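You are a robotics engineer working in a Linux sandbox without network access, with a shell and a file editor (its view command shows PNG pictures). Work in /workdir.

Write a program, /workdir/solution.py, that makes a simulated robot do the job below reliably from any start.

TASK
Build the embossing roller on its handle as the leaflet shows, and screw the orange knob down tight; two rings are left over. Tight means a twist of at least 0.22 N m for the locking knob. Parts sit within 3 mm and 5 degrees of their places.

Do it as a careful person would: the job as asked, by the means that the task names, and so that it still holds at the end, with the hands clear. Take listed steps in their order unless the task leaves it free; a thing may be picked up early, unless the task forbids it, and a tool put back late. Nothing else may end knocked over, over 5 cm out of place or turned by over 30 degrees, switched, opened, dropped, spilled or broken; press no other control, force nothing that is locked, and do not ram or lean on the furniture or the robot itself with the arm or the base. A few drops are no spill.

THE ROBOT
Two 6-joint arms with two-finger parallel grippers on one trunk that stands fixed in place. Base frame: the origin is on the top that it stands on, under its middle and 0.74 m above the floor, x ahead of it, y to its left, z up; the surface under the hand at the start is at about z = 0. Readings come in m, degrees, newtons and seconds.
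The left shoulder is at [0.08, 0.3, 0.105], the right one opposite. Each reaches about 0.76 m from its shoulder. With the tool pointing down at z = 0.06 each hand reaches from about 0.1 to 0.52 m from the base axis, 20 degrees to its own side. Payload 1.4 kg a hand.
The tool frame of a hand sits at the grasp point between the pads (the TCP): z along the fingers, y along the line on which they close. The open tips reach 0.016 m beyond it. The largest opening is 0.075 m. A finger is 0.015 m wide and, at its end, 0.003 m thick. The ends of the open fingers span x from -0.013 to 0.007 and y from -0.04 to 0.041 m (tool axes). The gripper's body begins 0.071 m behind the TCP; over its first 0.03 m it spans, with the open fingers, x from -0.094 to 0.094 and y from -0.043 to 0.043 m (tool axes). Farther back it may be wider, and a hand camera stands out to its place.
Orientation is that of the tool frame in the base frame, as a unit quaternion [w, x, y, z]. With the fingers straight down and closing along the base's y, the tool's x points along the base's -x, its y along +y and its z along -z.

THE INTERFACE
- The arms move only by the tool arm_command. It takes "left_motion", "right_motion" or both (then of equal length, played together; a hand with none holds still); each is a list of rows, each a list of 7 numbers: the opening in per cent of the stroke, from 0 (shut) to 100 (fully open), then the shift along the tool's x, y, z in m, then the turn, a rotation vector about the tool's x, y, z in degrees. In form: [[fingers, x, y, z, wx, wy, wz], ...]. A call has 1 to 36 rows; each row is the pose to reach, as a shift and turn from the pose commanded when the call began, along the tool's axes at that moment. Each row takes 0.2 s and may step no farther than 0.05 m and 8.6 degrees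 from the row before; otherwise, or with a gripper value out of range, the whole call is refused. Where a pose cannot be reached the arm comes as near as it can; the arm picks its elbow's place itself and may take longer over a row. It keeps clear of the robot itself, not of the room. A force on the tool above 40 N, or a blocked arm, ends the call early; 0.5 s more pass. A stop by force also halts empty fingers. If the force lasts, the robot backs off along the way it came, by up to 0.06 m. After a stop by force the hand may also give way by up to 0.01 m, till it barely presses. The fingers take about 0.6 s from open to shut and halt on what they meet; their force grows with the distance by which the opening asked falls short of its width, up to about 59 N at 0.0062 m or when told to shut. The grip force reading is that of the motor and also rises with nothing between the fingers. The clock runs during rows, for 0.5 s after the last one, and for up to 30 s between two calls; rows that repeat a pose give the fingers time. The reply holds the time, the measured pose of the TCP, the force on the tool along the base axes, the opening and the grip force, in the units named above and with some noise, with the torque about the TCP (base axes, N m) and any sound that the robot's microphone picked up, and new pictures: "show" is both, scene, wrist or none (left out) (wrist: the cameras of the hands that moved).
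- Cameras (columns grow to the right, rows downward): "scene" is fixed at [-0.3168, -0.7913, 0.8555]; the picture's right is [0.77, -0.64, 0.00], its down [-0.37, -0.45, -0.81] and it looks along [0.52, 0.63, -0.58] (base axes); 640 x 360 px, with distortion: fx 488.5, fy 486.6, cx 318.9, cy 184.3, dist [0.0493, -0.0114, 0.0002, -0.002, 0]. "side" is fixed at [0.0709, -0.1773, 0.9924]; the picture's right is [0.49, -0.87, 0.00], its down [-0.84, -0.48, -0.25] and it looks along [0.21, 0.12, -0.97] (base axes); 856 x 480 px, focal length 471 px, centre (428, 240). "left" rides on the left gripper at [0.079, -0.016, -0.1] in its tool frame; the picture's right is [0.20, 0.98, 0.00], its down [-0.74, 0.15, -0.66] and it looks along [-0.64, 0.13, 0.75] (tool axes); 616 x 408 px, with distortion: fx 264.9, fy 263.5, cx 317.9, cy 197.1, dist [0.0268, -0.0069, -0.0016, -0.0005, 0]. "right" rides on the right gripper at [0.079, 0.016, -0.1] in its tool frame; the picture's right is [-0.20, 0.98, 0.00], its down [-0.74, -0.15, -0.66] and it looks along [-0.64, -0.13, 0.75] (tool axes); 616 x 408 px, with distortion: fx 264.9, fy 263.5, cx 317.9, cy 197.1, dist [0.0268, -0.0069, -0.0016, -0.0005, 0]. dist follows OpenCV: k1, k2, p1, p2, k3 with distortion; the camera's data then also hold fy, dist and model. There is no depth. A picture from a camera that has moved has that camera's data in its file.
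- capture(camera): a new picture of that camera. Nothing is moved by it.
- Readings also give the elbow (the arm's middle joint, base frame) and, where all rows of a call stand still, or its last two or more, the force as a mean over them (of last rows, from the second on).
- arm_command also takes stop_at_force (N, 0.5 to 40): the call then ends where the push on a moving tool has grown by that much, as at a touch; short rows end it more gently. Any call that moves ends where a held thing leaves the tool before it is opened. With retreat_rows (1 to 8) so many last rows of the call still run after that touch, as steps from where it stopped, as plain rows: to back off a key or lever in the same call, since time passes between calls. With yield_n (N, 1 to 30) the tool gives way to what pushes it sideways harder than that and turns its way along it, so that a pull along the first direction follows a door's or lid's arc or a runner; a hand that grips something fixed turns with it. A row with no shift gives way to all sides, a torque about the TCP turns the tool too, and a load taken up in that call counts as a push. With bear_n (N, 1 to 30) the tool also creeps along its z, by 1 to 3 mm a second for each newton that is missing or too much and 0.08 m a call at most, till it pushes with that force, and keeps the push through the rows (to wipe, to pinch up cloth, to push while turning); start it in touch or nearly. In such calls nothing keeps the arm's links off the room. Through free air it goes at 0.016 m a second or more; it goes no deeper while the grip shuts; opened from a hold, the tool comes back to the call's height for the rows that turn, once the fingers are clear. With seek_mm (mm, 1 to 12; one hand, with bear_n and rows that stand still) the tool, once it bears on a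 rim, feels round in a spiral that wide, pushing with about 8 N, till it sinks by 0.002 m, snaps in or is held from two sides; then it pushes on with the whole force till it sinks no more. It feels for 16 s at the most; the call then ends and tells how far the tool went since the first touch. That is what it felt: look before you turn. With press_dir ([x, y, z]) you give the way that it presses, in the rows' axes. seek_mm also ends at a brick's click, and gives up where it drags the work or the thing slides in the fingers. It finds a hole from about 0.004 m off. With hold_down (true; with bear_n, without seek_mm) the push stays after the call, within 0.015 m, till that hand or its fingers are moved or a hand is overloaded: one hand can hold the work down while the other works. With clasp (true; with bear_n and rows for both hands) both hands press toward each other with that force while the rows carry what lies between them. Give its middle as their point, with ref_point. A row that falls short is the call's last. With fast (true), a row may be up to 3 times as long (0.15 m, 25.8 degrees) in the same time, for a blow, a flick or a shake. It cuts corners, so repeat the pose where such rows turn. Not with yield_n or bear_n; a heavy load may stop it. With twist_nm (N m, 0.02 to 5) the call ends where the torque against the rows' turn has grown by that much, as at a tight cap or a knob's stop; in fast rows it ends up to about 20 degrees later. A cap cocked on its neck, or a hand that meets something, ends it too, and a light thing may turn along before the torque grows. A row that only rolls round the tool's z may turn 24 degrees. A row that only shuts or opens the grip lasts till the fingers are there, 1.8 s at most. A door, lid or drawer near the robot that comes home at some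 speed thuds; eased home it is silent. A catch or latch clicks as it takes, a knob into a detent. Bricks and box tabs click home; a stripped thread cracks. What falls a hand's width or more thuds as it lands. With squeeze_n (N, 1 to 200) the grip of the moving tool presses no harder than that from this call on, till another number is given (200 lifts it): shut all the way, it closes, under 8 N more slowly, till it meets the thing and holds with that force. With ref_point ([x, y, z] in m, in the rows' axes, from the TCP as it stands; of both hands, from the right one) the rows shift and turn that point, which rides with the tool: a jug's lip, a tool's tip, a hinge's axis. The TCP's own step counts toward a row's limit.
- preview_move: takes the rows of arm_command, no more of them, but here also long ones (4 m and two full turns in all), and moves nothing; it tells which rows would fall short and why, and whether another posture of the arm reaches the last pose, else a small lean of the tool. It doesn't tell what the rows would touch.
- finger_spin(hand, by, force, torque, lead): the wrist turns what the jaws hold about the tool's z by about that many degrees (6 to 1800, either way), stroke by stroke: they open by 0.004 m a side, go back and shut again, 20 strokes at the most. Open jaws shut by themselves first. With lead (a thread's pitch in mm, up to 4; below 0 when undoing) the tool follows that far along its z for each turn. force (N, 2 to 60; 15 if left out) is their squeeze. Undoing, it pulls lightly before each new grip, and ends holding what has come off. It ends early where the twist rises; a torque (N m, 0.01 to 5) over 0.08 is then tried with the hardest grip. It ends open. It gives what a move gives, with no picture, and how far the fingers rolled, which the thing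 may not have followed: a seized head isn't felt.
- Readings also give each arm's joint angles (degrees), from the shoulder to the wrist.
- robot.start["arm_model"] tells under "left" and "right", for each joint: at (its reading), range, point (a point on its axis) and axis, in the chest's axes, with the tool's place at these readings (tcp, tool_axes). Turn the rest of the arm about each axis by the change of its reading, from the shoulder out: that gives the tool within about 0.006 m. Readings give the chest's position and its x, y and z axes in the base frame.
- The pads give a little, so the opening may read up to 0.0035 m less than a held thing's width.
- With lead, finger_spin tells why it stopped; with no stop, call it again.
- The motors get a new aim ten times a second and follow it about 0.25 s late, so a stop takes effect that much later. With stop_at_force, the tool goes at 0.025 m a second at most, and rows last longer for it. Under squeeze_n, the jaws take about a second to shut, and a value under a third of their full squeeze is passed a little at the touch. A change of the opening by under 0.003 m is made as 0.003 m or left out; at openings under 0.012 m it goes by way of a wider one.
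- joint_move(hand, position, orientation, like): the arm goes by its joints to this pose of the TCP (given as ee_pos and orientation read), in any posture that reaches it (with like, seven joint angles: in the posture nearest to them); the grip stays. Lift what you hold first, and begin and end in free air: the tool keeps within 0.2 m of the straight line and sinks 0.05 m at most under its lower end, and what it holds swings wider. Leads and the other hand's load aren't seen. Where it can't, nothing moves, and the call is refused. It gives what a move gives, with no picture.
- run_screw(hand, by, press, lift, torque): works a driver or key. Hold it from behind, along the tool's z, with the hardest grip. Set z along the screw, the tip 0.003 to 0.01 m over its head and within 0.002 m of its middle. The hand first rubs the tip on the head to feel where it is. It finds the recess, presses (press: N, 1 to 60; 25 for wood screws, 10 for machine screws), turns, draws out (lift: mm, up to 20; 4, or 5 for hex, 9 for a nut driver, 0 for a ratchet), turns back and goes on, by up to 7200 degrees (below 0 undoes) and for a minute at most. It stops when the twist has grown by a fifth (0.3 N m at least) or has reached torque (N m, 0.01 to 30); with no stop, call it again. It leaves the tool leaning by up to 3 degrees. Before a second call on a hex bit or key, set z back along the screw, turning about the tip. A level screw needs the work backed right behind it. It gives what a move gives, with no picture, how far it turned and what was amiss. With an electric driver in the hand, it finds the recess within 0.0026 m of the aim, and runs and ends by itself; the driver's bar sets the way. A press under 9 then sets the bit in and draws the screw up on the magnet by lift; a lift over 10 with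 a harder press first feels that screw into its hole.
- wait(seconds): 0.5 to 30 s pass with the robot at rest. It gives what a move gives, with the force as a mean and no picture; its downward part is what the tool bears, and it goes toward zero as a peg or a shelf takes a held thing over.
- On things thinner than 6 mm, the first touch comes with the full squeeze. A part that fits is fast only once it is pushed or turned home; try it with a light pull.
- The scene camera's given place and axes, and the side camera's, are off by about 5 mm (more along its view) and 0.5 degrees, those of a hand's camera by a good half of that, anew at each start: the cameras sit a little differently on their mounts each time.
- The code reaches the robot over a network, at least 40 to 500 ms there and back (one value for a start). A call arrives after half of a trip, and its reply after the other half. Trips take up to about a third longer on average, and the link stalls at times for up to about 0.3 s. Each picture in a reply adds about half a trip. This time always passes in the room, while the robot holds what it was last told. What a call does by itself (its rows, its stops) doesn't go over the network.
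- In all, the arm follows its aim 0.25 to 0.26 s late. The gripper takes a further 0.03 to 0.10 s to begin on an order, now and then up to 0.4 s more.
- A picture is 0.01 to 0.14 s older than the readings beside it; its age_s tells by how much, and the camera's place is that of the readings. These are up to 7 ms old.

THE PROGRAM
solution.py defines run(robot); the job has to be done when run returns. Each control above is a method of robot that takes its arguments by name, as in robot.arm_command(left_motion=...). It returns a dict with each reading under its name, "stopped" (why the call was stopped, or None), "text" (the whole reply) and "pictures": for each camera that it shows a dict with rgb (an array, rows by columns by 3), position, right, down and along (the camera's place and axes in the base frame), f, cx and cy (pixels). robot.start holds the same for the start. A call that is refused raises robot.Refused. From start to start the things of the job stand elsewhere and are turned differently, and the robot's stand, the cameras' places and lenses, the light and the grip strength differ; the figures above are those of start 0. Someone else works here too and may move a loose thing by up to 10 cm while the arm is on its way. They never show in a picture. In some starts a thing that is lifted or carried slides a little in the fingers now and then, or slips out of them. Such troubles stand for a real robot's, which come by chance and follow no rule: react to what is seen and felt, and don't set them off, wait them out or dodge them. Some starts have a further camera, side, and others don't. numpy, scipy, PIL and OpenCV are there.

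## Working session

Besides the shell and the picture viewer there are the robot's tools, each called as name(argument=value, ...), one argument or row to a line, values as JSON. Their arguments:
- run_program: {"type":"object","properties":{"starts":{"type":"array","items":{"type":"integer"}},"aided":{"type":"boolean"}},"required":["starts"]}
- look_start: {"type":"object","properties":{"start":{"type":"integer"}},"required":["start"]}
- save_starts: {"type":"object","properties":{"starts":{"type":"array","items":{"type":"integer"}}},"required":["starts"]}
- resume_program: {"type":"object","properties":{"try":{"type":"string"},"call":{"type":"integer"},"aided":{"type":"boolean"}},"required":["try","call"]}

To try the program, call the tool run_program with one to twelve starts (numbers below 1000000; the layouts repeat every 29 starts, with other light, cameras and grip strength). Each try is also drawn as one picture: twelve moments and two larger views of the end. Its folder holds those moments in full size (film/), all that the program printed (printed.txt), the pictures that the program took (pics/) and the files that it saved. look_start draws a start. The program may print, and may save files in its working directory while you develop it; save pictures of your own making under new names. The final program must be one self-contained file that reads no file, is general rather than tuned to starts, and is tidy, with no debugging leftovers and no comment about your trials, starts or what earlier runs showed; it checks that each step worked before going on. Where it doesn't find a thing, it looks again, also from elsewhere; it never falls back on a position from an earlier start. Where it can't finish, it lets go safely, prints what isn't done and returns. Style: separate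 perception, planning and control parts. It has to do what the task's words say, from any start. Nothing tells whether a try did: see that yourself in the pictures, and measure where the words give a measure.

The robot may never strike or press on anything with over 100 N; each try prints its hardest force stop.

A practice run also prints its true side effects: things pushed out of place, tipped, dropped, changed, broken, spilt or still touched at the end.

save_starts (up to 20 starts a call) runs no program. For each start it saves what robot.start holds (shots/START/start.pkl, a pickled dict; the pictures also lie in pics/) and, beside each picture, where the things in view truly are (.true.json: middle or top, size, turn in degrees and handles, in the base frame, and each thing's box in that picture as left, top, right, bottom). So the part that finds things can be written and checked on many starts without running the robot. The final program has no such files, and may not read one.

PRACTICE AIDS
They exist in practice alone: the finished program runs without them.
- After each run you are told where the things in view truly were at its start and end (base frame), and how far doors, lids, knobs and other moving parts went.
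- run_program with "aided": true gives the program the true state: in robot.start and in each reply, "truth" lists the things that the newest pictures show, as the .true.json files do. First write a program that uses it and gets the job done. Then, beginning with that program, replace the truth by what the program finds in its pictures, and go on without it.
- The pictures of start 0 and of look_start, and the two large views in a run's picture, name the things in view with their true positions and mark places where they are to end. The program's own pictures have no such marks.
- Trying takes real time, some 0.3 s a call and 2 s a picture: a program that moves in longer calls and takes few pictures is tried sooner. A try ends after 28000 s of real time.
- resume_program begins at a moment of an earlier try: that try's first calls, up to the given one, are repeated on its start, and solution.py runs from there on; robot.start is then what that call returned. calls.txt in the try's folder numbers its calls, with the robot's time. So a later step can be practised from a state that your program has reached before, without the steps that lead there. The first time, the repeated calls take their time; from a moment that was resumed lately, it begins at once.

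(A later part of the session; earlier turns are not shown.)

```bash
cd /workdir; cat src/00_head* src/10_geometry* src/20_perception*
```

```text
"""Build the embossing roller on its handle and screw the locking knob tight.

The arms reach over the rod only with the hand pitched outward, so every part is
taken from the table at that pitch, and the knob is turned in strokes about the rod.
Lengths are in metres and angles in degrees, unless a name says otherwise.
"""
import colorsys
import heapq
from contextlib import suppress
from dataclasses import dataclass

import cv2
import numpy as np
from scipy.optimize import least_squares
from scipy.spatial.transform import Rotation

# ======================================================================== the kit


@dataclass(frozen=True)
class Kind:
    height: float
    radius: float       # over the teeth
    face: float         # radius of the flat top
    hue: float | None   # None for white


KINDS = {
    "zigzag": Kind(0.010, 0.0225, 0.020, None),
    "spacer": Kind(0.009, 0.016, 0.016, 90),
    "stitch": Kind(0.009, 0.0225, 0.020, 53),
    "pearl": Kind(0.012, 0.0225, 0.020, 350),
    "fluted": Kind(0.020, 0.0225, 0.020, 175),
    "rope": Kind(0.012, 0.0225, 0.020, 280),
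    "knob": Kind(0.024, 0.018, 0.016, 22),
}
LEAFLET_ORDER = ("zigzag", "spacer", "stitch", "pearl", "fluted",
                 "pearl", "stitch", "spacer", "zigzag")
ROD_RADIUS = 0.0046
ROD_TOP = 0.201
COLLAR_TOP = 0.087
KNOB_PROFILE = ((0.016, 0.0), (0.0176, 0.002), (0.0176, 0.017), (0.013, 0.021), (0.003, 0.024))    # radius, height
SIDES = ("right", "left")
UP = np.array([0.0, 0.0, 1.0])


class Unfinished(Exception):
    """A step could not be done."""


# ======================================================================= geometry

JOINTS = [0, 1, 3, 4, 5, 6]     # the readings' third joint is a dummy
STROKE = 0.075
FINGERTIP = np.array([0.007, 0.0, 0.016])   # the fingers' lowest corner when pitched


def unit(v):
    return v / np.linalg.norm(v, axis=-1, keepdims=True)


def turn(vector):
    return Rotation.from_rotvec(vector, degrees=True).as_matrix()


def turn_vector(matrix):
    return Rotation.from_matrix(matrix).as_rotvec(degrees=True)


def tilt_onto(a, b):
    """The shortest rotation vector that takes direction a onto direction b."""
    axis = np.cross(a, b)
    return axis * np.degrees(np.arctan2(np.linalg.norm(axis), a @ b)) / max(np.linalg.norm(axis), 1e-9)


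def hand_axes(heading, pitch):
    """Tool axes: fingers leaning `pitch` from straight down toward `heading`, closing level."""
    return turn([0, 0, heading]) @ turn([0, -pitch, 0]) @ np.diag([-1.0, 1.0, -1.0])


class Chain:
    """Kinematics of one arm."""

    def __init__(self, start, side):
        model = start["arm_model"][side]
        chest, axes = np.array(start["chest position"]), np.array(start["chest axes"]).T
        self.home = np.array(model["at"])[JOINTS]
        self.limits = np.array(model["range"])[JOINTS]
        self.points = np.array(model["point"])[JOINTS] @ axes.T + chest
        self.axes = unit(np.array(model["axis"])[JOINTS] @ axes.T)
        self.tcp = axes @ model["tcp"] + chest
        self.tool = Rotation.from_matrix(axes @ np.array(model["tool_axes"]).T).as_matrix()
        self.base = self.points[0, :2]
        self.cross = np.array([np.cross(np.eye(3), axis) for axis in self.axes])

    def frames(self, q):
        """TCP, tool axes, joint points and joint axes, for one or many postures."""
        angle = np.radians(q - self.home)[..., None, None]
        steps = np.eye(3) + np.sin(angle) * self.cross + (1 - np.cos(angle)) * (self.cross @ self.cross)
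        axes = np.broadcast_to(np.eye(3), steps.shape[:-3] + (3, 3))
        shift = np.zeros(steps.shape[:-3] + (3,))
        points, directions = [], []
        for i in range(6):
            points.append(axes @ self.points[i] + shift)
            directions.append(axes @ self.axes[i])
            axes = axes @ steps[..., i, :, :]
            shift = points[-1] - axes @ self.points[i]
        return axes @ self.tcp + shift, axes @ self.tool, np.stack(points, -2), np.stack(directions, -2)

    def pose(self, q):
        return self.frames(q)[:2]

    def heading(self, point):
        return np.degrees(np.arctan2(point[1] - self.base[1], point[0] - self.base[0]))

    def solve(self, position, axes, seed=None):
        """The posture for a tool pose, regardless of joint limits; None if there is none."""
        q = self.home.copy() if seed is None else np.array(seed, float)
        if seed is None:
            q[0] += self.heading(position) * self.axes[0, 2]
        for _ in range(40):
            at, tool, points, directions = self.frames(q)
            error = np.r_[position - at, 0.2 * np.radians(turn_vector(axes @ tool.T))]
            if np.linalg.norm(error) < 2e-5:
                return q
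            jacobian = np.vstack([np.cross(directions, at - points).T, 0.2 * directions.T])
            step = np.degrees(np.linalg.solve(jacobian.T @ jacobian + 1e-5 * np.eye(6), jacobian.T @ error))
            q = q + step * min(1.0, 25 / max(np.abs(step).max(), 1e-9))
        return None

    def slack(self, q):
        """How far the posture is from the nearest joint limit."""
        return np.minimum(q - self.limits[:, 0], self.limits[:, 1] - q).min(-1)


class Body:
    """One arm as it truly is: the chain with its joint offsets and its camera mount."""

    def __init__(self, start, side):
        self.side = side
        self.chain = Chain(start, side)
        self.offsets = np.zeros(6)
        picture = start["pictures"][side]
        position, axes = self.chain.pose(self.chain.home)
        camera = Rotation.from_matrix(np.array([picture[k] for k in ("right", "down", "along")]).T)
        self.given_mount = axes.T @ (picture["position"] - position), axes.T @ camera.as_matrix()
        self.mount = self.given_mount

    def correct(self, values):
        self.offsets = values[:6]
        self.mount = self.given_mount[0] + values[6:9], turn(values[9:12]) @ self.given_mount[1]

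    def pose(self, q):
        return self.chain.pose(q + self.offsets)

    def camera(self, q):
        position, axes = self.pose(q)
        return position + axes @ self.mount[0], axes @ self.mount[1]

    def solve(self, position, axes, seed=None, slack=1.5):
        """The joint readings that put the hand at a true pose; None if out of reach."""
        q = self.chain.solve(position, axes, None if seed is None else seed + self.offsets)
        if q is None or self.chain.slack(q - self.offsets) < slack:
            return None
        return q - self.offsets

    def polar(self, heading, radius, height, pitch, swing=0.0, slack=1.5):
        """A posture given about the arm's own base; headings count toward the other arm."""
        sign = -np.sign(self.chain.base[1])
        angle = np.radians(heading * sign)
        position = np.r_[self.chain.base + radius * np.array([np.cos(angle), np.sin(angle)]), height]
        return self.solve(position, hand_axes((heading + swing) * sign, pitch), slack=slack)


# ===================================================================== perception


class View:
    """A hand camera's picture; its place follows from the arm's present calibration."""

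    def __init__(self, picture, body, q):
        self.image = np.asarray(picture["rgb"], np.float32)
        self.matrix = np.array([[picture["f"], 0, picture["cx"]],
                                [0, picture.get("fy", picture["f"]), picture["cy"]], [0, 0, 1.0]])
        self.distortion = np.array(picture.get("dist", np.zeros(5)), float)
        self.body, self.q = body, q
        self.place()

    def __getstate__(self): return dict(self.__dict__, image=self.image.astype(np.uint8))  #dev
    def __setstate__(self, s): self.__dict__ = dict(s, image=s["image"].astype(np.float32))  #dev
    def place(self):
        self.position, self.axes = self.body.camera(self.q)

    def pixels(self, local):
        """Pixels of points given in the camera's frame."""
        depth = np.maximum(local[..., 2], 1e-4)
        x, y = local[..., 0] / depth, local[..., 1] / depth
        k1, k2, p1, p2, k3 = self.distortion
        r2 = np.minimum(x * x + y * y, 3.0)
        gain = 1 + r2 * (k1 + r2 * (k2 + r2 * k3))
        u = x * gain + 2 * p1 * x * y + p2 * (r2 + 2 * x * x)
        v = y * gain + 2 * p2 * x * y + p1 * (r2 + 2 * y * y)
        return np.stack([u, v], -1) * self.matrix.diagonal()[:2] + self.matrix[:2, 2]

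    def project(self, points):
        return self.pixels((points - self.position) @ self.axes)

    def rays(self, pixels):
        pixels = np.asarray(pixels, float)
        flat = cv2.undistortPoints(pixels.reshape(-1, 1, 2), self.matrix, self.distortion)[:, 0]
        return (unit(np.c_[flat, np.ones(len(flat))]) @ self.axes.T).reshape(pixels.shape[:-1] + (3,))

    def at_height(self, pixels, height):
        rays = self.rays(pixels)
        return self.position + rays * ((height - self.position[2]) / rays[..., 2])[..., None]

    def sample(self, pixels, image=None):
        image = self.image if image is None else image
        grid = np.asarray(pixels, np.float32).reshape(-1, pixels.shape[-2], 2)
        values = cv2.remap(image, grid, None, cv2.INTER_LINEAR, borderMode=cv2.BORDER_REPLICATE)
        return values.reshape(pixels.shape[:-1] + image.shape[2:])

    def shows(self, pixels, margin=0):
        size = np.array(self.image.shape[1::-1]) - 1
        return ((pixels >= margin) & (pixels <= size - margin)).all(-1)


@dataclass
class Sighting:
    kind: str
    view: View
    pixel: np.ndarray   # the middle of the part's top

    @property
    def point(self):
        return self.view.at_height(self.pixel, KINDS[self.kind].height)

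    @property
    def steepness(self):
        return -self.view.rays(self.pixel)[2]


CELL = 0.0015
TABLE_GRID = np.stack(np.meshgrid(np.arange(-0.03, 0.58, CELL), np.arange(-0.55, 0.5, CELL),
                                  [0.01], indexing="ij"), -1)[:, :, 0]


def band_kernel(inner, outer):
    n = int(outer / CELL) + 1
    radius = np.hypot(*np.mgrid[-n:n + 1, -n:n + 1]) * CELL
    kernel = ((radius >= inner) & (radius <= outer)).astype(np.float32)
    return kernel / kernel.sum()


def peaks(score, threshold):
    """The cells where a score is highest within 15 mm."""
    cells = np.argwhere((score > threshold) & (score == cv2.dilate(score, np.ones((21, 21)))))
    return [tuple(cell) for i, cell in enumerate(cells) if np.all(np.abs(cells[:i] - cell).max(1) > 10)]


def kind_of(colour):
    hue, saturation, _ = colorsys.rgb_to_hsv(*np.maximum(colour, 1.0))
    if saturation < 0.2:
        return "zigzag"
    gaps = {name: abs((kind.hue - 360 * hue + 180) % 360 - 180)
            for name, kind in KINDS.items() if kind.hue is not None and name != "knob"}
    return min(gaps, key=gaps.get)


def bore_middle(view, point):
    """The pixel in the middle of the dark bore that lies near a point; None if there is none."""
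    y, x = np.mgrid[-20:21, -20:21] * 0.0005
    radius = np.hypot(x, y)
    for _ in range(2):
        grid = point + np.stack([x, y, 0 * x], -1)
        patch = view.sample(view.project(grid))
        face = np.median(patch[(radius > 0.0085) & (radius < 0.01)], 0)
        darkness = face.max() - patch[..., face.argmax()]
        depth = max(np.percentile(darkness[radius < 0.005], 40), 1.0)
        weight = np.clip((darkness / depth - 0.3) / 0.4, 0, 1) * (radius < 0.0085) + 1e-9
        point = np.average(grid.reshape(-1, 3), 0, weight.ravel())
    return view.project(point) if depth > 0.12 * face.max() else None


def coloured(image, kind, margin=0.0):
    """Where a picture has the colour of a kind of part, with a margin of saturation, as ones and zeros."""
    hue, saturation, value = cv2.split(cv2.cvtColor(image, cv2.COLOR_RGB2HSV))
    if KINDS[kind].hue is None:
        return ((saturation < 0.2) & (value > 60)).astype(np.float32)
    spread, least = (14, 0.38) if kind == "knob" else (19, 0.22)
    near = np.abs((hue - KINDS[kind].hue + 180) % 360 - 180) < spread
    return (near & (saturation > least + margin) & (value > 45)).astype(np.float32)


def circle(radius, height=0.0, count=32):
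    angle = np.linspace(0, 2 * np.pi, count, endpoint=False)
    return np.c_[radius * np.cos(angle), radius * np.sin(angle), np.full(count, height)]


def knob_middle(view, point):
    """The pixel in the middle of the knob's top, from its outline round a point; None if unseen."""
    surface = np.concatenate([circle(radius, height - KINDS["knob"].height) for radius, height in KNOB_PROFILE])
    orange = coloured(view.image, "knob") > 0
    hidden = (view.image.max(-1) < 70) & ~orange
    for margin in (25, 15, 9, 5, 5):
        outline = view.project(point + surface).astype(np.float32)
        shape = np.zeros(orange.shape, np.uint8)
        cv2.fillConvexPoly(shape, np.int32(16 * cv2.convexHull(outline)), 255, cv2.LINE_8, 4)
        seen = np.argwhere(orange & (cv2.dilate(shape, np.ones((margin, margin))) > 0))
        expected = np.argwhere((shape > 0) & ~hidden)
        if min(len(seen), len(expected)) < 50:
            return None
        point = view.at_height(view.project(point) + (seen.mean(0) - expected.mean(0))[::-1], point[2])
    return view.project(point)


def find_parts(view):
    """Rings (a dark bore in an even face) and the knob (an orange disc) on the table."""
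    grid = TABLE_GRID
    pixels = view.project(grid)
    usable = view.shows(pixels) & (unit(grid - view.position)[..., 2] < -0.3)
    top = view.sample(pixels)
    level = np.log(top + 12)
    face_band = band_kernel(0.008, 0.0125)
    usable = cv2.filter2D(usable.astype(np.float32), -1, face_band) > 0.999
    face = cv2.filter2D(level, -1, face_band)
    spread = np.sqrt(np.maximum((cv2.filter2D(level * level, -1, face_band) - face * face).mean(-1), 0))
    depth = (face - cv2.filter2D(level, -1, band_kernel(0, 0.003))).max(-1)
    score = depth / (spread + 0.04) * (usable & (face.max(-1) > np.log(80)))
    found = [Sighting(kind_of(np.exp(face[cell]) - 12), view, bore_middle(view, grid[cell]))
             for cell in peaks(score, 8.0)]

    orange = coloured(top, "knob", 0.17)
    score = cv2.filter2D(orange, -1, band_kernel(0, 0.019)) - cv2.filter2D(orange, -1, band_kernel(0.032, 0.04))
    for cell in peaks(score * usable, 0.7):
        middle = view.at_height(pixels[cell], KINDS["knob"].height / 2)
        found.append(Sighting("knob", view, knob_middle(view, np.r_[middle[:2], KINDS["knob"].height])))
    return [sighting for sighting in found if sighting.pixel is not None]


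def find_fingertips(views):
    """Pixels of the open fingers' tips: the dark shape that stays put in all pictures."""
    view = views[0]
    value = np.percentile([v.image.max(-1) for v in views], 70, axis=0).astype(np.float32)
    origin, axes = view.body.given_mount
    tips = []
    for sign in (-1, 1):
        u, v = view.pixels((FINGERTIP + [0, sign * 0.039, 0] - origin) @ axes).astype(int)
        window = cv2.resize(value[v - 32:v + 48, u - 32:u + 32], None, fx=4, fy=4, interpolation=cv2.INTER_CUBIC)
        dark = window < (np.percentile(window, 5) + np.median(window[:60])) / 2
        labels = cv2.connectedComponents(dark.astype(np.uint8))[1]
        rows, columns = np.nonzero(labels == np.bincount(labels[-1][dark[-1]]).argmax())
        tip = np.array([columns[rows < rows.min() + 8].mean(), rows.min()])
        tips.append((tip + 0.5) / 4 - 0.5 + [u - 32, v - 32])
    return np.array(tips)


def gather(sightings, reach):
    """Group the sightings that show the same part, the steepest views first."""
    groups = []
    for sighting in sorted(sightings, key=lambda s: -s.steepness):
        point = sighting.point
        near = [(np.linalg.norm(point - middle), i) for i, (middle, group) in enumerate(groups)
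                if group[0].kind == sighting.kind and all(s.view is not sighting.view for s in group)]
        if near and min(near)[0] < reach / sighting.steepness:
            groups[min(near)[1]][1].append(sighting)
        else:
            groups.append((point, [sighting]))
    return [group for _, group in groups]


def calibrate(bodies, views, tips):
    """Fit both arms' joint offsets and camera mounts so that all views agree on the rings."""
    spreads = np.array([1.0, 1.5, 1.5, 2.5, 2.5, 3.5] + [0.003] * 3 + [0.3] * 3)
    tip_points = FINGERTIP + [[0, -0.039, -0.001], [0, 0.039, -0.001]]
    sightings = [s for view in views for s in find_parts(view) if s.kind != "knob"]
    values = np.zeros((2, 12))

    def apply(flat):
        for body, row in zip(bodies, flat[:24].reshape(2, 12)):
            body.correct(row * spreads)

    for reach, scale in ((0.045, 8.0), (0.015, 3.0), (0.008, 1.5)):
        groups = [group for group in gather(sightings, reach) if len(group) > 1]
        if len(groups) < 4:
            raise Unfinished("too few rings in sight to take the arms' measure")
        heights = [KINDS[group[0].kind].height for group in groups]
        seen = [[(i, s) for i, group in enumerate(groups) for s in group if s.view.body is body] for body in bodies]
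        data = [(np.array([i for i, _ in pairs], int), np.array([s.view.q for _, s in pairs]).reshape(-1, 6),
                 np.array([s.pixel for _, s in pairs]).reshape(-1, 2)) for pairs in seen]
        lenses = [next(view for view in views if view.body is body) for body in bodies]

        def misfit(flat):
            apply(flat)
            marks = np.c_[flat[24:].reshape(-1, 2) / 1000, heights]
            terms = [flat[:24]]
            for body, lens, (index, postures, pixels) in zip(bodies, lenses, data):
                position, axes = body.camera(postures)
                error = lens.pixels(np.einsum("ni,nij->nj", marks[index] - position, axes)) - pixels
                terms.append((error / (1 + (error ** 2).sum(1, keepdims=True) / scale ** 2) ** 0.25).ravel() / 1.5)
                terms.append((lens.pixels((tip_points - body.mount[0]) @ body.mount[1]) - tips[body.side]).ravel() / 0.2)
            return np.concatenate(terms)

        guess = np.r_[values.ravel(), 1000 * np.concatenate([group[0].point[:2] for group in groups])]
        fit = least_squares(misfit, guess, max_nfev=25)
        values = fit.x[:24].reshape(2, 12)
        apply(fit.x)
        for view in views:
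            view.place()
        note("calibrate", len(groups), "groups", sum(map(len, groups)), "of", len(sightings), "rms", np.sqrt(np.mean(fit.fun ** 2)))  #dev


def rod_evidence(view, feet):
    """How much the picture looks like a grey upright rod standing at each foot (x, y)."""
    across = unit(np.cross(UP, np.c_[feet - view.position[:2], np.zeros(len(feet))]))
    offsets = np.array([-0.008, -0.003, 0.003, 0.008])
    total = np.zeros(len(feet))
    for height in np.linspace(COLLAR_TOP + 0.015, ROD_TOP - 0.008, 10):
        pixels = view.project(np.c_[feet, np.full(len(feet), height)][:, None] + across[:, None] * offsets[:, None])
        colour = view.sample(pixels)
        value = np.log(colour.max(-1) + 5)
        contrast = np.minimum(value[:, 0] - value[:, 1], value[:, 3] - value[:, 2])
        inner = colour[:, 1:3].mean(1)
        grey = (np.ptp(inner, axis=1) < 0.3 * inner.max(1)) & (inner.max(1) > 70)
        total += np.clip(contrast / 0.15, 0, 1) * (grey & view.shows(pixels).all(1))
    return total / 10


def find_rod(views):
    """The rod's foot (x, y), where the most views agree on it."""
    middle, reach, step = np.array([0.35, 0.0]), np.array([0.18, 0.28]), 0.004
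    for _ in range(2):
        axes = [np.arange(m - r, m + r, step) for m, r in zip(middle, reach)]
        feet = np.stack(np.meshgrid(*axes), -1).reshape(-1, 2)
        votes = sum(rod_evidence(view, feet) ** 2 for view in views)
        weight = np.maximum(votes - 0.85 * votes.max(), 0) + 1e-12
        middle = feet[votes.argmax()] if step > 0.001 else np.average(feet, 0, weight)
        reach, step = np.array([0.01, 0.01]), 0.0005
    note("rod", middle, votes.max())  #dev
    return middle if votes.max() > 1.2 else None
```

```bash
cd /workdir; cat src/25_close* src/30_planning*
```

```text
def facing(view, point):
    """The level direction that runs across the line of sight to a point."""
    return unit(np.cross(UP, point - view.position))


def summit(values, score):
    """Where a sampled score peaks, between the samples."""
    weight = np.maximum(score - score.max() + 0.12 * abs(score.max()), 0) + 1e-12
    weight *= np.abs(values - values[score.argmax()]) < 6 * (values[1] - values[0])
    return np.average(values, 0, weight)


def top_middle(view, kind, guess):
    """The middle of a part's top, at the height of a guess near it; None if it isn't there."""
    pixel = knob_middle(view, guess) if kind == "knob" else bore_middle(view, guess)
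    return None if pixel is None else view.at_height(pixel, guess[2])


def rod_offset(view, tip, lowest):
    """How far the rod's tip lies to the side of a guess, as this view has it; None if unseen."""
    across = facing(view, tip)
    drops = np.arange(0.003, min(max(tip[2] - lowest, 0.012), 0.05), 0.0005)
    offsets = np.arange(-0.022, 0.022, 0.00025)
    radius, blur = round(ROD_RADIUS / 0.00025), max(2, round(np.linalg.norm(tip - view.position) / 0.06))
    best = 0.0, None
    for lean in np.linspace(-0.06, 0.06, 9):
        points = tip - drops[:, None, None] * UP + (offsets + lean * drops[:, None])[..., None] * across
        colour = view.sample(view.project(points))
        level = np.log(colour + 20)
        edge = np.tanh(np.linalg.norm(np.roll(level, blur, 1) - np.roll(level, -blur, 1), axis=-1) / 0.5)
        tinted = np.clip(np.ptp(colour, axis=-1) / (colour.max(-1) + 20) / 0.15 - 1.5, 0, 1).mean(0)
        edge = edge.mean(0)
        score = np.sqrt(np.roll(edge, radius) * np.roll(edge, -radius))
        score *= 1 - np.convolve(tinted, np.full(2 * radius - 7, 1 / (2 * radius - 7)), "same")
        inner = slice(2 * radius, -2 * radius)
        if score[inner].max() > best[0]:
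            best = score[inner].max(), summit(offsets[inner], score[inner])
    note("rod_offset", best[0], best[1])  #dev
    return best[1] * across if best[0] > 0.2 else None


def fit_outline(view, mask, outline, outward):
    """The shift, across the line of sight and upward, that lays an outline on a mask's edge; None if none does."""
    steps = np.arange(-0.014, 0.014, 0.00025)
    across = facing(view, outline.mean(0))
    shifts = (steps[:, None, None] * across + steps[:, None] * UP)[:, :, None]
    score = np.mean([view.sample(view.project(outline - depth * outward + shifts), mask).mean(-1) * np.sign(depth)
                     for depth in (-0.0015, -0.0005, 0.0005, 0.0015)], 0) * 2
    note("fit_outline", score.max(), summit(steps, score.max(1)), summit(steps, score.max(0)))  #dev
    if score.max() < 0.3:
        return None
    return summit(steps, score.max(1)) * across + summit(steps, score.max(0)) * UP


def finger_offset(view, position, axes, width):
    """How far another hand's near finger lies from where its readings have it; None if unseen."""
    side = np.sign((view.position - position) @ axes[:, 1]) * (width / 2 + 0.002)
    corners = np.array([[-0.0255, side, -0.008], [-0.004, side, 0.016], [0.007, side, 0.016], [0.007, side, 0.003]])
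    along = np.linspace(0.1, 0.9, 12)[:, None]
    outline = np.concatenate([a + along * (b - a) for a, b in zip(corners, corners[1:])])
    outward = np.repeat(np.cross(unit(np.diff(corners, axis=0)), [0, 1, 0]), len(along), 0)
    darkness = np.clip((110 - view.image.max(-1)) / 60, 0, 1)
    return fit_outline(view, darkness, position + outline @ axes.T, outward @ axes.T)


def knob_offset(view, foot):
    """How far the knob's foot lies from a guess, in a view from the side; None if unseen."""
    across = facing(view, foot)
    sides, heights = np.repeat([-1, 1], 8)[:, None], np.tile(np.linspace(0.004, 0.011, 8), 2)[:, None]
    angles = sides * np.radians(np.tile(np.linspace(25, 60, 8), 2))[:, None]
    flanks = sides * KNOB_PROFILE[1][0] * across + heights * UP
    rim = KNOB_PROFILE[0][0] * (np.sin(angles) * across + np.cos(angles) * np.cross(UP, across))
    outward = np.r_[sides * across, np.tile(-UP, (len(rim), 1))]
    return fit_outline(view, coloured(view.image, "knob"), foot + np.r_[flanks, rim], outward)


def knob_gap(view, seat):
    """How far the knob's foot stands over the top of the finished stack, `seat`; None if unseen."""
    offset = knob_offset(view, seat + 0.007 * UP)
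    if offset is None:
        return None
    lower, upper, top = LEAFLET_ORDER[-3:]
    across = facing(view, seat)
    angles = np.radians(np.linspace(-35, 35, 15))[:, None]
    seam = (seat + offset * [1, 1, 0] - (KINDS[top].height + KINDS[upper].height) * UP
            + KINDS[upper].radius * (np.sin(angles) * across + np.cos(angles) * np.cross(UP, across)))
    steps = np.arange(-0.009, 0.009, 0.00025)
    contrast = coloured(view.image, upper) - coloured(view.image, lower)
    score = np.mean([view.sample(view.project(seam + (steps[:, None, None] + rise) * UP), contrast).mean(-1) * np.sign(rise)
                     for rise in (-0.002, -0.001, 0.001, 0.002)], 0)
    note("seam", score.max(), summit(steps, score))  #dev
    return 0.007 + offset[2] - summit(steps, score) if score.max() > 0.4 else None


def ring_on_rod(view, kind, seat):
    """Whether a ring lies on the rod with its foot at `seat`: its face then hides the rod there."""
    strip = seat + (KINDS[kind].height / 2 - 0.0025) * UP + np.linspace(-0.01, 0.01, 21)[:, None] * facing(view, seat)
    pixels = view.project(strip)
    brightness = view.sample(pixels).max(-1)
    note("ring_on_rod", kind, view.sample(pixels, coloured(view.image, kind)).mean(), np.percentile(brightness, 10) / np.percentile(brightness, 90))  #dev
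    white_on_collar = KINDS[kind].hue is None and seat[2] < COLLAR_TOP + 0.001
    if white_on_collar and np.percentile(brightness, 10) < 0.85 * np.percentile(brightness, 90):
        return False
    return view.sample(pixels, coloured(view.image, kind)).mean() > 0.7


# ======================================================================= planning

HOVER = 0.055           # from here the hand comes straight down on a part
ROOM = 0.025            # kept between a travelling arm and everything else
LEAFLET_GAP = 0.145     # the leaflet's foot stands this far behind the rod
LEAFLET_LEAN = 0.5
NEXT_KIT = 0.405        # the letter tiles of the next workplace begin this far left of the rod
PARKED = (-25, 0.23, 0.2, 16)   # heading, radius, height and pitch about the arm's base


@dataclass(eq=False)
class Part:
    kind: str
    place: np.ndarray


@dataclass
class Grasp:
    body: Body
    heading: float
    pitch: float
    cost: float

    @property
    def axes(self):
        return hand_axes(self.heading, self.pitch)

    def position(self, place, lift=0.0):
        """The TCP that has the fingertips `lift` over the table on both sides of a part."""
        pad_middle = 0.00016 * (34 - self.pitch) * turn([0, 0, self.heading])[:, 0]
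        return np.r_[place[:2], lift] - pad_middle - self.axes @ FINGERTIP

    def posture(self, place, lift, slack=1.5):
        return self.body.solve(self.position(place, lift), self.axes, slack=slack)


def opening_for(kind):
    return 2 * KINDS[kind].radius + 0.02


def hand_spheres(opening):
    """Spheres (x, y, z, radius) that cover fingers, gripper, wrist and camera, in tool axes."""
    spheres = []
    for z, front, thickness in ((0.013, -0.006, 0.003), (0.005, -0.014, 0.004), (-0.005, -0.025, 0.006),
                                (-0.017, -0.038, 0.009), (-0.031, -0.055, 0.016), (-0.052, -0.097, 0.0235)):
        radius = max(thickness / 2, 0.003)
        for x in np.linspace(0.007 - radius, front + radius, 2 + int(-front / 0.02)):
            spheres += [(x, sign * (opening / 2 + thickness - radius), z, radius) for sign in (-1, 1)]
    spheres += [(x, y, -0.074, 0.014) for x in (-0.081, -0.057, -0.033, -0.008) for y in (-0.029, 0, 0.029)]
    spheres += [(-0.045, 0, -0.11, 0.035), (-0.045, 0, -0.15, 0.035), (-0.085, 0, -0.166, 0.04),
                (-0.045, 0, -0.2, 0.04), (0.02, 0, -0.113, 0.02), (0.055, 0, -0.111, 0.02),
                (0.085, 0.016, -0.107, 0.018), (0.085, -0.016, -0.107, 0.018)]
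    return np.array(spheres)


def arm_spheres(body, postures, opening):
    """Centres and radii of spheres over the hand and, last, ten over the forearm and upper arm."""
    position, axes, joints, _ = body.chain.frames(np.atleast_2d(postures) + body.offsets)
    hand = hand_spheres(opening)
    along = np.linspace(0, 1, 5)[:, None]
    links = [joints[:, None, i] * (1 - along) + joints[:, None, i - 1] * along for i in (3, 2)]
    centres = np.concatenate([position[:, None] + hand[:, :3] @ axes.transpose(0, 2, 1), *links], 1)
    return centres, np.r_[hand[:, 3], np.full(10, 0.045)]


def sphere_gap(centres, radii, others, other_radii):
    distance = np.linalg.norm(centres[:, :, None] - others[:, None], axis=-1)
    return (distance - radii[:, None] - other_radii).min((1, 2))


class Table:
    """What stands on the table, and ways round it."""

    def __init__(self, bodies):
        self.bodies = bodies
        self.rod = None
        self.parts = []
        self.stack = []

    @property
    def stack_top(self):
        return COLLAR_TOP + sum(KINDS[kind].height for kind in self.stack)

    def columns(self, without=None):
        """Upright cylinders (x, y, radius, bottom, top): trunk, arms' feet, stand, handle, tiles and parts."""
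        columns = [(0, 0, 0.06, 0, 0.04), (0, 0, 0.03, 0, 1.0)]
        columns += [(*body.chain.base, 0.055, 0, 0.12) for body in self.bodies]
        columns += [(self.rod[0], self.rod[1] + y, 0.036, 0, 0.005) for y in (-0.017, 0.017)]
        columns += [(*self.rod, radius, 0, top) for radius, top in ((0.037, 0.036), (0.016, COLLAR_TOP), (0.007, ROD_TOP))]
        columns += [(self.rod[0] + x, self.rod[1] + NEXT_KIT, 0.028, 0, 0.024) for x in np.arange(-0.12, 0.1, 0.03)]
        if self.stack:
            columns.append((*self.rod, 0.0235, COLLAR_TOP, self.stack_top))
        columns += [(*part.place, KINDS[part.kind].radius, 0, KINDS[part.kind].height)
                    for part in self.parts if part is not without]
        return np.array(columns)

    def clearance(self, body, postures, opening, without=None, other=None):
        """The least gap at each posture between the arm and all but the table top."""
        centres, radii = arm_spheres(body, postures, opening)
        hand, columns = centres[:, :-10], self.columns(without)
        beside = np.linalg.norm(centres[:, :-5, None, :2] - columns[:, :2], axis=-1) - columns[:, 2]
        above = np.maximum(centres[:, :-5, None, 2] - columns[:, 4], columns[:, 3] - centres[:, :-5, None, 2])
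        distance = np.hypot(np.maximum(beside, 0), np.maximum(above, 0)) + np.minimum(np.maximum(beside, above), 0)
        before_leaflet = self.rod[0] + LEAFLET_GAP + LEAFLET_LEAN * hand[..., 2] - hand[..., 0]
        gaps = [(distance.min(2) - radii[:-5]).min(1), (before_leaflet - radii[:-10]).min(1),
                sphere_gap(hand, radii[:-10], centres[:, -4:], radii[-4:])]
        if other is not None:
            gaps.append(sphere_gap(centres, radii, *other))
        return np.min(gaps, 0)

    def route(self, body, start, goal, opening, other, floor):
        """Postures from start to goal, the TCP above `floor`, with straight joint moves between them."""
        nodes = [start, goal] + [body.polar(heading, radius, height, pitch)
                                 for radius, height, pitch in ((0.2, 0.1, 5), (0.2, 0.2, 15), (0.28, 0.1, 28),
                                                               (0.28, 0.18, 28), (0.3, 0.27, 30), (0.36, 0.1, 30),
                                                               (0.36, 0.18, 30), (0.36, 0.28, 36), (0.44, 0.14, 32))
                                 for heading in range(-45, 91, 15)]
        nodes = np.array([q for q in nodes if q is not None])
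        places = body.pose(nodes)[0]
        end_gaps = self.clearance(body, nodes[:2], opening, other=other)

        def free(postures):
            at = body.pose(postures)[0]
            away = np.linalg.norm(at[:, None] - places[:2], axis=-1)
            room = np.minimum((end_gaps + 0.15 * away).min(1), ROOM) - 0.003
            height = np.minimum((places[:2, 2] + 0.15 * away).min(1), floor) - 0.003
            return (self.clearance(body, postures, opening, other=other) > room) & (at[:, 2] > height)

        def length(i, j):
            return np.linalg.norm(places[i] - places[j]) + 0.001 * np.linalg.norm(nodes[i] - nodes[j])

        usable, done = np.flatnonzero(free(nodes)), set()
        queue = [(0.0, 0.0, (0,))]
        while queue:
            _, cost, path = heapq.heappop(queue)
            here = path[-1]
            if here in done:
                continue
            if here and not free(np.linspace(nodes[path[-2]], nodes[here], int(length(path[-2], here) / 0.02) + 3)).all():
                continue
            if here == 1:
                return [nodes[i] for i in path[1:]]
            done.add(here)
            for there in set(usable) - done:
                total = cost + length(here, there) + 0.05
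                heapq.heappush(queue, (total + length(there, 1), total, path + (there,)))
        raise Unfinished(f"no free way for the {body.side} arm")

    def rod_pitch(self, body):
        """The least pitch at which a hand can hold a part over the rod; None if it is too much."""
        above = np.r_[self.rod, ROD_TOP + 0.045]
        for pitch in range(28, 39, 2):
            if body.solve(above, hand_axes(body.chain.heading(above), pitch), slack=2.5) is not None:
                return pitch
        return None

    def grasp(self, body, part, pitches, least_gap=0.005):
        """The best way for one arm to take a part at one of these pitches; None if there is none."""
        other = next(other for other in self.bodies if other is not body)
        centres, radii = arm_spheres(other, other.polar(*PARKED), STROKE)
        options = []
        for pitch in pitches:
            for swing in range(-90, 91, 10):
                grasp = Grasp(body, body.chain.heading(part.place) + swing, pitch, 0.0)
                ends = [grasp.posture(part.place, lift, slack=4) for lift in (0, HOVER)]
                if ends[0] is None or ends[1] is None:
                    continue
                gap = self.clearance(body, np.linspace(*ends, 4), opening_for(part.kind), part, (centres, radii + 0.02)).min()
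                reach = np.linalg.norm(part.place - body.chain.base)
                grasp.cost = ((swing / 60) ** 2 + 150 * max(0.018 - gap, 0) + abs(pitch - pitches[0]) / 20
                              + (abs(reach - 0.35) / 0.2) ** 2)
                if gap > least_gap:
                    options.append(grasp)
        return min(options, key=lambda grasp: grasp.cost, default=None)

    def grasp_for_rod(self, part):
        """The best grasp with which the part can go straight onto the rod; None if there is none."""
        least = [(body, self.rod_pitch(body)) for body in self.bodies]
        options = [self.grasp(body, part, range(pitch, 39, 5)) for body, pitch in least if pitch]
        return min(filter(None, options), key=lambda grasp: grasp.cost, default=None)

    def any_grasp(self, part):
        options = [self.grasp(body, part, range(28, -9, -6), 0.0) for body in self.bodies]
        return min(filter(None, options), key=lambda grasp: grasp.cost, default=None)

    def free_spot(self, body, pitch, kind):
        """An open place before the stand for this hand to set a part down, and how it reaches there."""
        spots = [self.rod + radius * turn([0, 0, angle])[:2, 0]
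                 for radius in (0.12, 0.15, 0.18, 0.21) for angle in range(100, 261, 10)]

        def room(spot):
            columns = self.columns()
            return min(np.min(np.linalg.norm(columns[:, :2] - spot, axis=1) - columns[:, 2]), 0.075)

        for spot in sorted(spots, key=room, reverse=True)[:25]:
            part = Part(kind, spot)
            grasp = self.grasp(body, part, [pitch])
            if grasp and grasp.cost < 2 and self.grasp_for_rod(part):
                return part, grasp
        raise Unfinished("no room to set a part down")

    def sweep(self, body, middle, height, pitch):
        """Postures, 2.5 degrees apart and clockwise, that turn a hand about the rod as far as it can go."""
        heading = body.chain.heading(middle)
        halves = []
        for sign in (1, -1):
            halves.append([])
            for swing in np.arange(0, 60, 2.5):
                grasp = Grasp(body, heading + sign * swing, pitch, 0.0)
                if grasp.posture(middle, height + 0.006, slack=3) is None:
                    break
                halves[-1].append(grasp.posture(middle, height, slack=0))
        if min(map(len, halves)) < 6:
            raise Unfinished(f"the {body.side} hand can't turn about the rod")
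        return np.array(halves[0][::-1] + halves[1][1:]), len(halves[0]) - 1
```

```bash
cd /workdir; cat src/40_control*; cat dev/harness.py dev/build.py dev/ed.py dev/summ.py dev/full.py dev/kv.py
```

```text
# ======================================================================== control


class Arm:
    """Drives one arm through postures and keeps track of the pose that it has commanded."""

    def __init__(self, robot, body):
        self.robot, self.body, self.side = robot, body, body.side
        self.reading = robot.start
        self.aim = self.q
        self.opening = STROKE
        self.floor = 0.0    # the height at which this hand has found the table
        # how far each joint rests behind its command, after moving up and after moving down
        self.lag = np.outer([1, -1], [0.3, 1.1, 1.0, 1.0, 0.7, 0.5])

    def read(self, name):
        return np.array(self.reading[f"{self.side}_{name}"], float)

    @property
    def q(self):
        """The joint readings, refined by the finer reading of the tool's place."""
        q = self.read("joint angles")[JOINTS]
        at, _, points, directions = self.body.chain.frames(q)
        return q + np.degrees(np.linalg.pinv(np.cross(directions, at - points).T) @ (self.read("ee_pos") - at))

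    @property
    def pose(self):
        return self.body.pose(self.q)

    def spheres(self):
        return arm_spheres(self.body, self.q, STROKE)

    def look(self):
        self.send([self.aim], show="wrist")
        return View(self.reading["pictures"][self.side], self.body, self.q)

    def send(self, aims, **options):
        """Command these postures, one a row; returns why the arm didn't get there, if it didn't."""
        aims = np.clip(aims, *(self.body.chain.limits + [0.2, -0.2]).T)
        aims = np.concatenate([np.linspace(a, b, self.row_count(np.array([a, b]), 0.045) + 1)[1:]
                               for a, b in zip([self.aim, *aims], aims)])
        for first in range(0, len(aims), 36):
            position, axes = self.body.chain.pose(self.aim)
            places, turns = self.body.chain.pose(aims[first:first + 36])
            opening = np.full(len(places), np.clip(100 * self.opening / STROKE, 0, 100))
            rows = np.c_[opening, (places - position) @ axes, turn_vector(axes.T @ turns)]
            self.reading = self.robot.arm_command(**{f"{self.side}_motion": rows.tolist()}, **options)
            if self.reading["stopped"]:
                self.aim = self.q
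                return self.reading["stopped"]
            if "out of reach" in self.reading["text"]:
                self.take_up_aim()
                return "out of reach"
            self.aim = aims[first + len(places) - 1]
        return None

    def take_up_aim(self):
        """Make the present pose the commanded one."""
        self.aim = self.q
        with suppress(self.robot.Refused):
            self.reading = self.robot.joint_move(
                hand=self.side, position=self.read("ee_pos").tolist(),
                orientation=self.read("orientation").tolist(), like=self.read("joint angles").tolist())

    def lead(self, motion):
        """What to add to a posture so that joints which move this way come to rest on it."""
        return np.where(motion > 0.1, self.lag[0], np.where(motion < -0.1, self.lag[1], self.lag.mean(0)))

    def row_count(self, postures, pace):
        places, axes = self.body.chain.pose(postures)
        longest = np.linalg.norm(np.diff(places, axis=0), axis=1).max() / pace
        widest = np.linalg.norm(turn_vector(axes[1:] @ axes[:-1].transpose(0, 2, 1)), axis=1).max() / 7.5
        return int((len(postures) - 1) * max(longest, widest)) + 1

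    def glide(self, postures, pace):
        """Commands that take up the joints' friction, then ease through the postures."""
        path = postures + self.lead(np.gradient(postures, axis=0) * (len(postures) - 1))
        count = int(1.6 * self.row_count(path, pace)) + 2
        stations = (len(path) - 1) * (1 - np.cos(np.linspace(0, np.pi, count + 1))) / 2
        return list(np.array([np.interp(stations, range(len(path)), joint) for joint in path.T]).T)

    def follow(self, postures, pace=0.02, **options):
        aims = self.glide(postures, pace)
        return self.send(aims + aims[-1:], **options)

    def swing(self, postures, **options):
        """Go through closely spaced postures at an even, brisk rate."""
        path = postures + self.lead(np.gradient(postures, axis=0) * 10)
        return self.send([*path[:-1:3], path[-1], path[-1]], **options)

    def move(self, route):
        """Go through postures by straight joint moves, and learn the friction from the last one."""
        stops = [self.q, *route]
        aims = [aim for start, end in zip(stops, stops[1:]) for aim in self.glide(np.linspace(start, end, 13), 0.04)]
        stopped = self.send(aims + aims[-1:])
        if not stopped:
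            motion = stops[-1] - stops[-2]
            self.lag += 0.4 * (self.aim - self.q - self.lag) * [motion > 3, motion < -3]
        note("move", self.side, "err", (self.pose[0] - self.body.pose(route[-1])[0]) * 1e3, (self.q - route[-1]).round(2))  #dev
        return stopped

    def line(self, position, axes=None):
        """Postures along the straight line from the hand's present pose to another."""
        start, start_axes = self.pose
        twist = np.zeros(3) if axes is None else turn_vector(axes @ start_axes.T)
        postures = [self.q]
        for t in np.linspace(0, 1, 7)[1:]:
            postures.append(self.body.solve(start + t * (position - start), turn(t * twist) @ start_axes, postures[-1], -5))
            if postures[-1] is None:
                raise Unfinished(f"the {self.side} hand can't reach that far")
        return np.array(postures)

    def slide(self, position, axes=None, pace=0.02):
        self.follow(self.line(position, axes), pace)
        note("slide", self.side, "err", (self.pose[0] - position) * 1e3, "F", self.read("ft_force"))  #dev

    def shifted(self, aim, shift):
        position, axes = self.body.pose(aim)
        posture = self.body.solve(position + shift, axes, aim, -5)
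        if posture is None:
            raise Unfinished(f"the {self.side} hand can't reach that far")
        return posture

    def correct(self, shift):
        """Shift the hand finely: every joint backs off and comes in from one side, so its lag repeats."""
        aim = self.shifted(self.aim, shift)
        upward = np.sign(aim - self.shifted(aim, -0.01 * UP))
        away = aim + np.r_[1.2, upward[1:4] * [3.3, 6.0, 3.5], 2.5, 2.5]
        self.send([*np.linspace(self.aim, away, 4)[1:], away, *np.linspace(away, aim, 8)[1:], aim])

    def settle(self, position):
        """Bring the hand to a place by its readings, to within a millimetre or two."""
        self.correct(np.zeros(3))
        for _ in range(2):
            error = position - self.pose[0]
            note("settle", error * 1e3)  #dev
            if np.linalg.norm(error * [1, 1, 0.3]) < 0.002:
                break
            self.correct(error)

    def sink(self, depth, give):
        """Go down in small steps; True if something holds the hand up by more than `give`."""
        height = self.pose[0][2]
        for lower in np.linspace(0, depth, int(np.ceil(depth / 0.003)) + 1)[1:]:
            self.send([self.shifted(self.aim, -UP * depth / np.ceil(depth / 0.003))] * 2)
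            note("sink", lower * 1e3, (self.pose[0][2] - height + lower) * 1e3, self.read("ft_force"))  #dev
            if self.pose[0][2] - (height - lower) > give:
                return True
        return False

    def relax(self):
        """Stop pressing, and stay."""
        self.send([self.q + 0.6 * self.lead(self.aim - self.q)] * 2)

    def grip(self, opening, **options):
        self.opening = opening
        self.send([self.aim] * 2, **options)
        return self.width

    @property
    def width(self):
        return float(self.read("gripper_width"))

    @property
    def twist(self):
        """The torque against a clockwise turn about the vertical, with about 0.08 N m of friction in it."""
        return float(self.read("moment")[2])


import sys, os, pickle, time, traceback, numpy as np
sys.path.insert(0,'/workdir/dev')
import sol
np.set_printoptions(linewidth=200,suppress=True,precision=4)
class Spy:
    def __init__(s,robot,n=0):
        s._r=robot; s.n=n; s.start=robot.start; s.Refused=robot.Refused; s.truth={}; s.t=0; s.f=open('dev.txt','w'); s.last=robot.start; s.job=None
        sol.note=s.note; sol.keep=s.keep; sol.spy=s; sol.ck=lambda:ck(s,s.job); sol.spy_truth=lambda k:(true_of(s,k,[.38,0,.25]),true_of(s,'handle'))
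    def note(s,*a):
        print(f'[{s.n} t{s.t:.0f}]',*[f'{x:.4g}' if isinstance(x,float) else x for x in a],file=s.f,flush=True)
    def keep(s,tag,obj):
        os.makedirs('keep',exist_ok=True)
        pickle.dump((obj,s.last.get('truth')),open(f'keep/{s.n:04d}_{tag}.pkl','wb'))
    def __reduce__(s): return (int,(s.n,))
    def __getattr__(s,name):
        f=getattr(s._r,name)
        def call(**k):
            r=f(**k); s.n+=1; s.t=r.get('time',s.t); s.last=r
            extra=[l for l in r['text'].split('\n') if l and not l.startswith(('time','left_','right_','chest')) and 'joints allow' not in l]
            if extra or r.get('stopped'): s.note('   reply:',name,r.get('stopped'),extra)
            return r
        return call
def resume(robot,path):
    n=int(path.split('ck_')[1].split('.')[0]); robot=Spy(robot,n)
    x=pickle.load(open(path,'rb')); J=x[0] if isinstance(x,tuple) else x
    for a in J.arms: a.robot=robot
    robot.job=J
    return robot,x
def true_of(robot,name,near=None):
    T=[t for t in robot.last.get('truth',[]) if name in t['name']]
    if near is not None: T=sorted(T,key=lambda t:np.linalg.norm(np.array(t['centre'])-near))[:1]
    return [(t['centre'],t.get('tilt'),t.get('yaw')) for t in T]

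def ck(robot,x): pickle.dump(x,open('ck_%d.pkl'%robot.n,'wb')); robot.note('CHECKPOINT')
import sys,glob,re
src=''.join(open(f).read() for f in sorted(glob.glob('/workdir/src/*.py')))
final=''.join(l for l in src.splitlines(True) if not l.rstrip().endswith('#dev')).rstrip()+'\n'
hook='''
def note(*a): pass
def keep(*a): pass
def spy_truth(*a): pass
def ck(): pass
import traceback
'''
open('/workdir/dev/sol.py','w').write(src+hook)
open('/workdir/dev/final.py','w').write(final)
if len(sys.argv)>1:
    if sys.argv[1]=='final': open('/workdir/solution.py','w').write(final)
    else: open('/workdir/solution.py','w').write("import sys; sys.path.insert(0,'/workdir/dev')\nfrom harness import *\nfrom sol import *\n"+open(sys.argv[1]).read())
def sub(p,a,b):
    p='/workdir/src/'+p; s=open(p).read(); assert s.count(a)==1,(p,a,s.count(a)); open(p,'w').write(s.replace(a,b))
def between(p,a,b,new):
    p='/workdir/src/'+p; s=open(p).read(); i=s.index(a); j=s.index(b,i) if b else len(s); open(p,'w').write(s[:i]+new+s[j:])
H,G,P,C,Q,A,J='00_head.py','10_geometry.py','20_perception.py','25_close.py','30_planning.py','40_control.py','50_job.py'
import sys,glob,re
for d in sorted(d for p in sys.argv[1:] for d in glob.glob(f'/workdir/runs/{p}*')):
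    L=open(d+'/dev.txt').read().split('\n'); out=[]; strokes=0; tight=[]; sh=0; tz=0; maxF=0
    for l in L:
        m=re.match(r'\[(\d+) t\d+\] (.*)',l)
        if not m: continue
        n,l=m.groups(); w=l.split()
        if l.startswith('pick'):
            x=re.findall(r'-?\d+\.?\d*(?:e-?\d+)?',l); out.append(f"{w[1][:4]}{'L' if 'left' in l else 'R'}"+(f'(s{float(x[2]):.0f}p{x[3]}c{float(x[4]):.1f})' if float(x[4])>1.5 else '')); sh=tz=0
        elif l.startswith('touch z'): tz+=1
        elif l.startswith('shift'): sh+=1
        elif l.startswith('MOUNTED'): out[-1]+=f':{tz}/{sh}'
        elif l.startswith('stroke'): strokes+=1
        elif l.startswith('tighten'): tight.append(w[1])
        elif l.startswith(('knob gap','final gap')): out.append(f'gap{w[2][:6]}')
        elif l.startswith('set down'): out.append('setdown')
        elif l.startswith('parts'): out.append(f"parts{l.count('(')}")
        elif 'reply' in l:
            if 'torque grew' not in l: out.append(f'<{n}:'+re.sub(r'reply: arm_command |the commanded pose.*|stopped in ','',l).strip()[:70]+'>')
        elif re.match('[A-Z]{3}',l) and not l.startswith('CHECK'): out.append(f'<{n}:{l[:22]}>')
    print(d.split('/')[-1],' '.join(out),'strokes',strokes,'tight',*tight)
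def run(robot):
    robot=Spy(robot)
    try: sol.run(robot)
    except Exception: robot.note('CRASH',traceback.format_exc())
    robot.note('END')
import sys,pickle,glob; sys.path.insert(0,'/workdir/dev')
import numpy as np, sol
from mont import mont
def K(f): return pickle.load(open(f,'rb'))[0]
if __name__=='__main__':
    run,cols,scale=sys.argv[1],int(sys.argv[2]),float(sys.argv[3])
    F=sorted(f for p in sys.argv[4:] for f in glob.glob(f'/workdir/runs/{run}*/keep/*{p}*'))
    print([f.split('/')[-1] for f in F])
    mont([np.ascontiguousarray(K(f).image[::-1,::-1,::-1]).astype(np.uint8) for f in F],cols,'/workdir/dev/m.png',scale)
```

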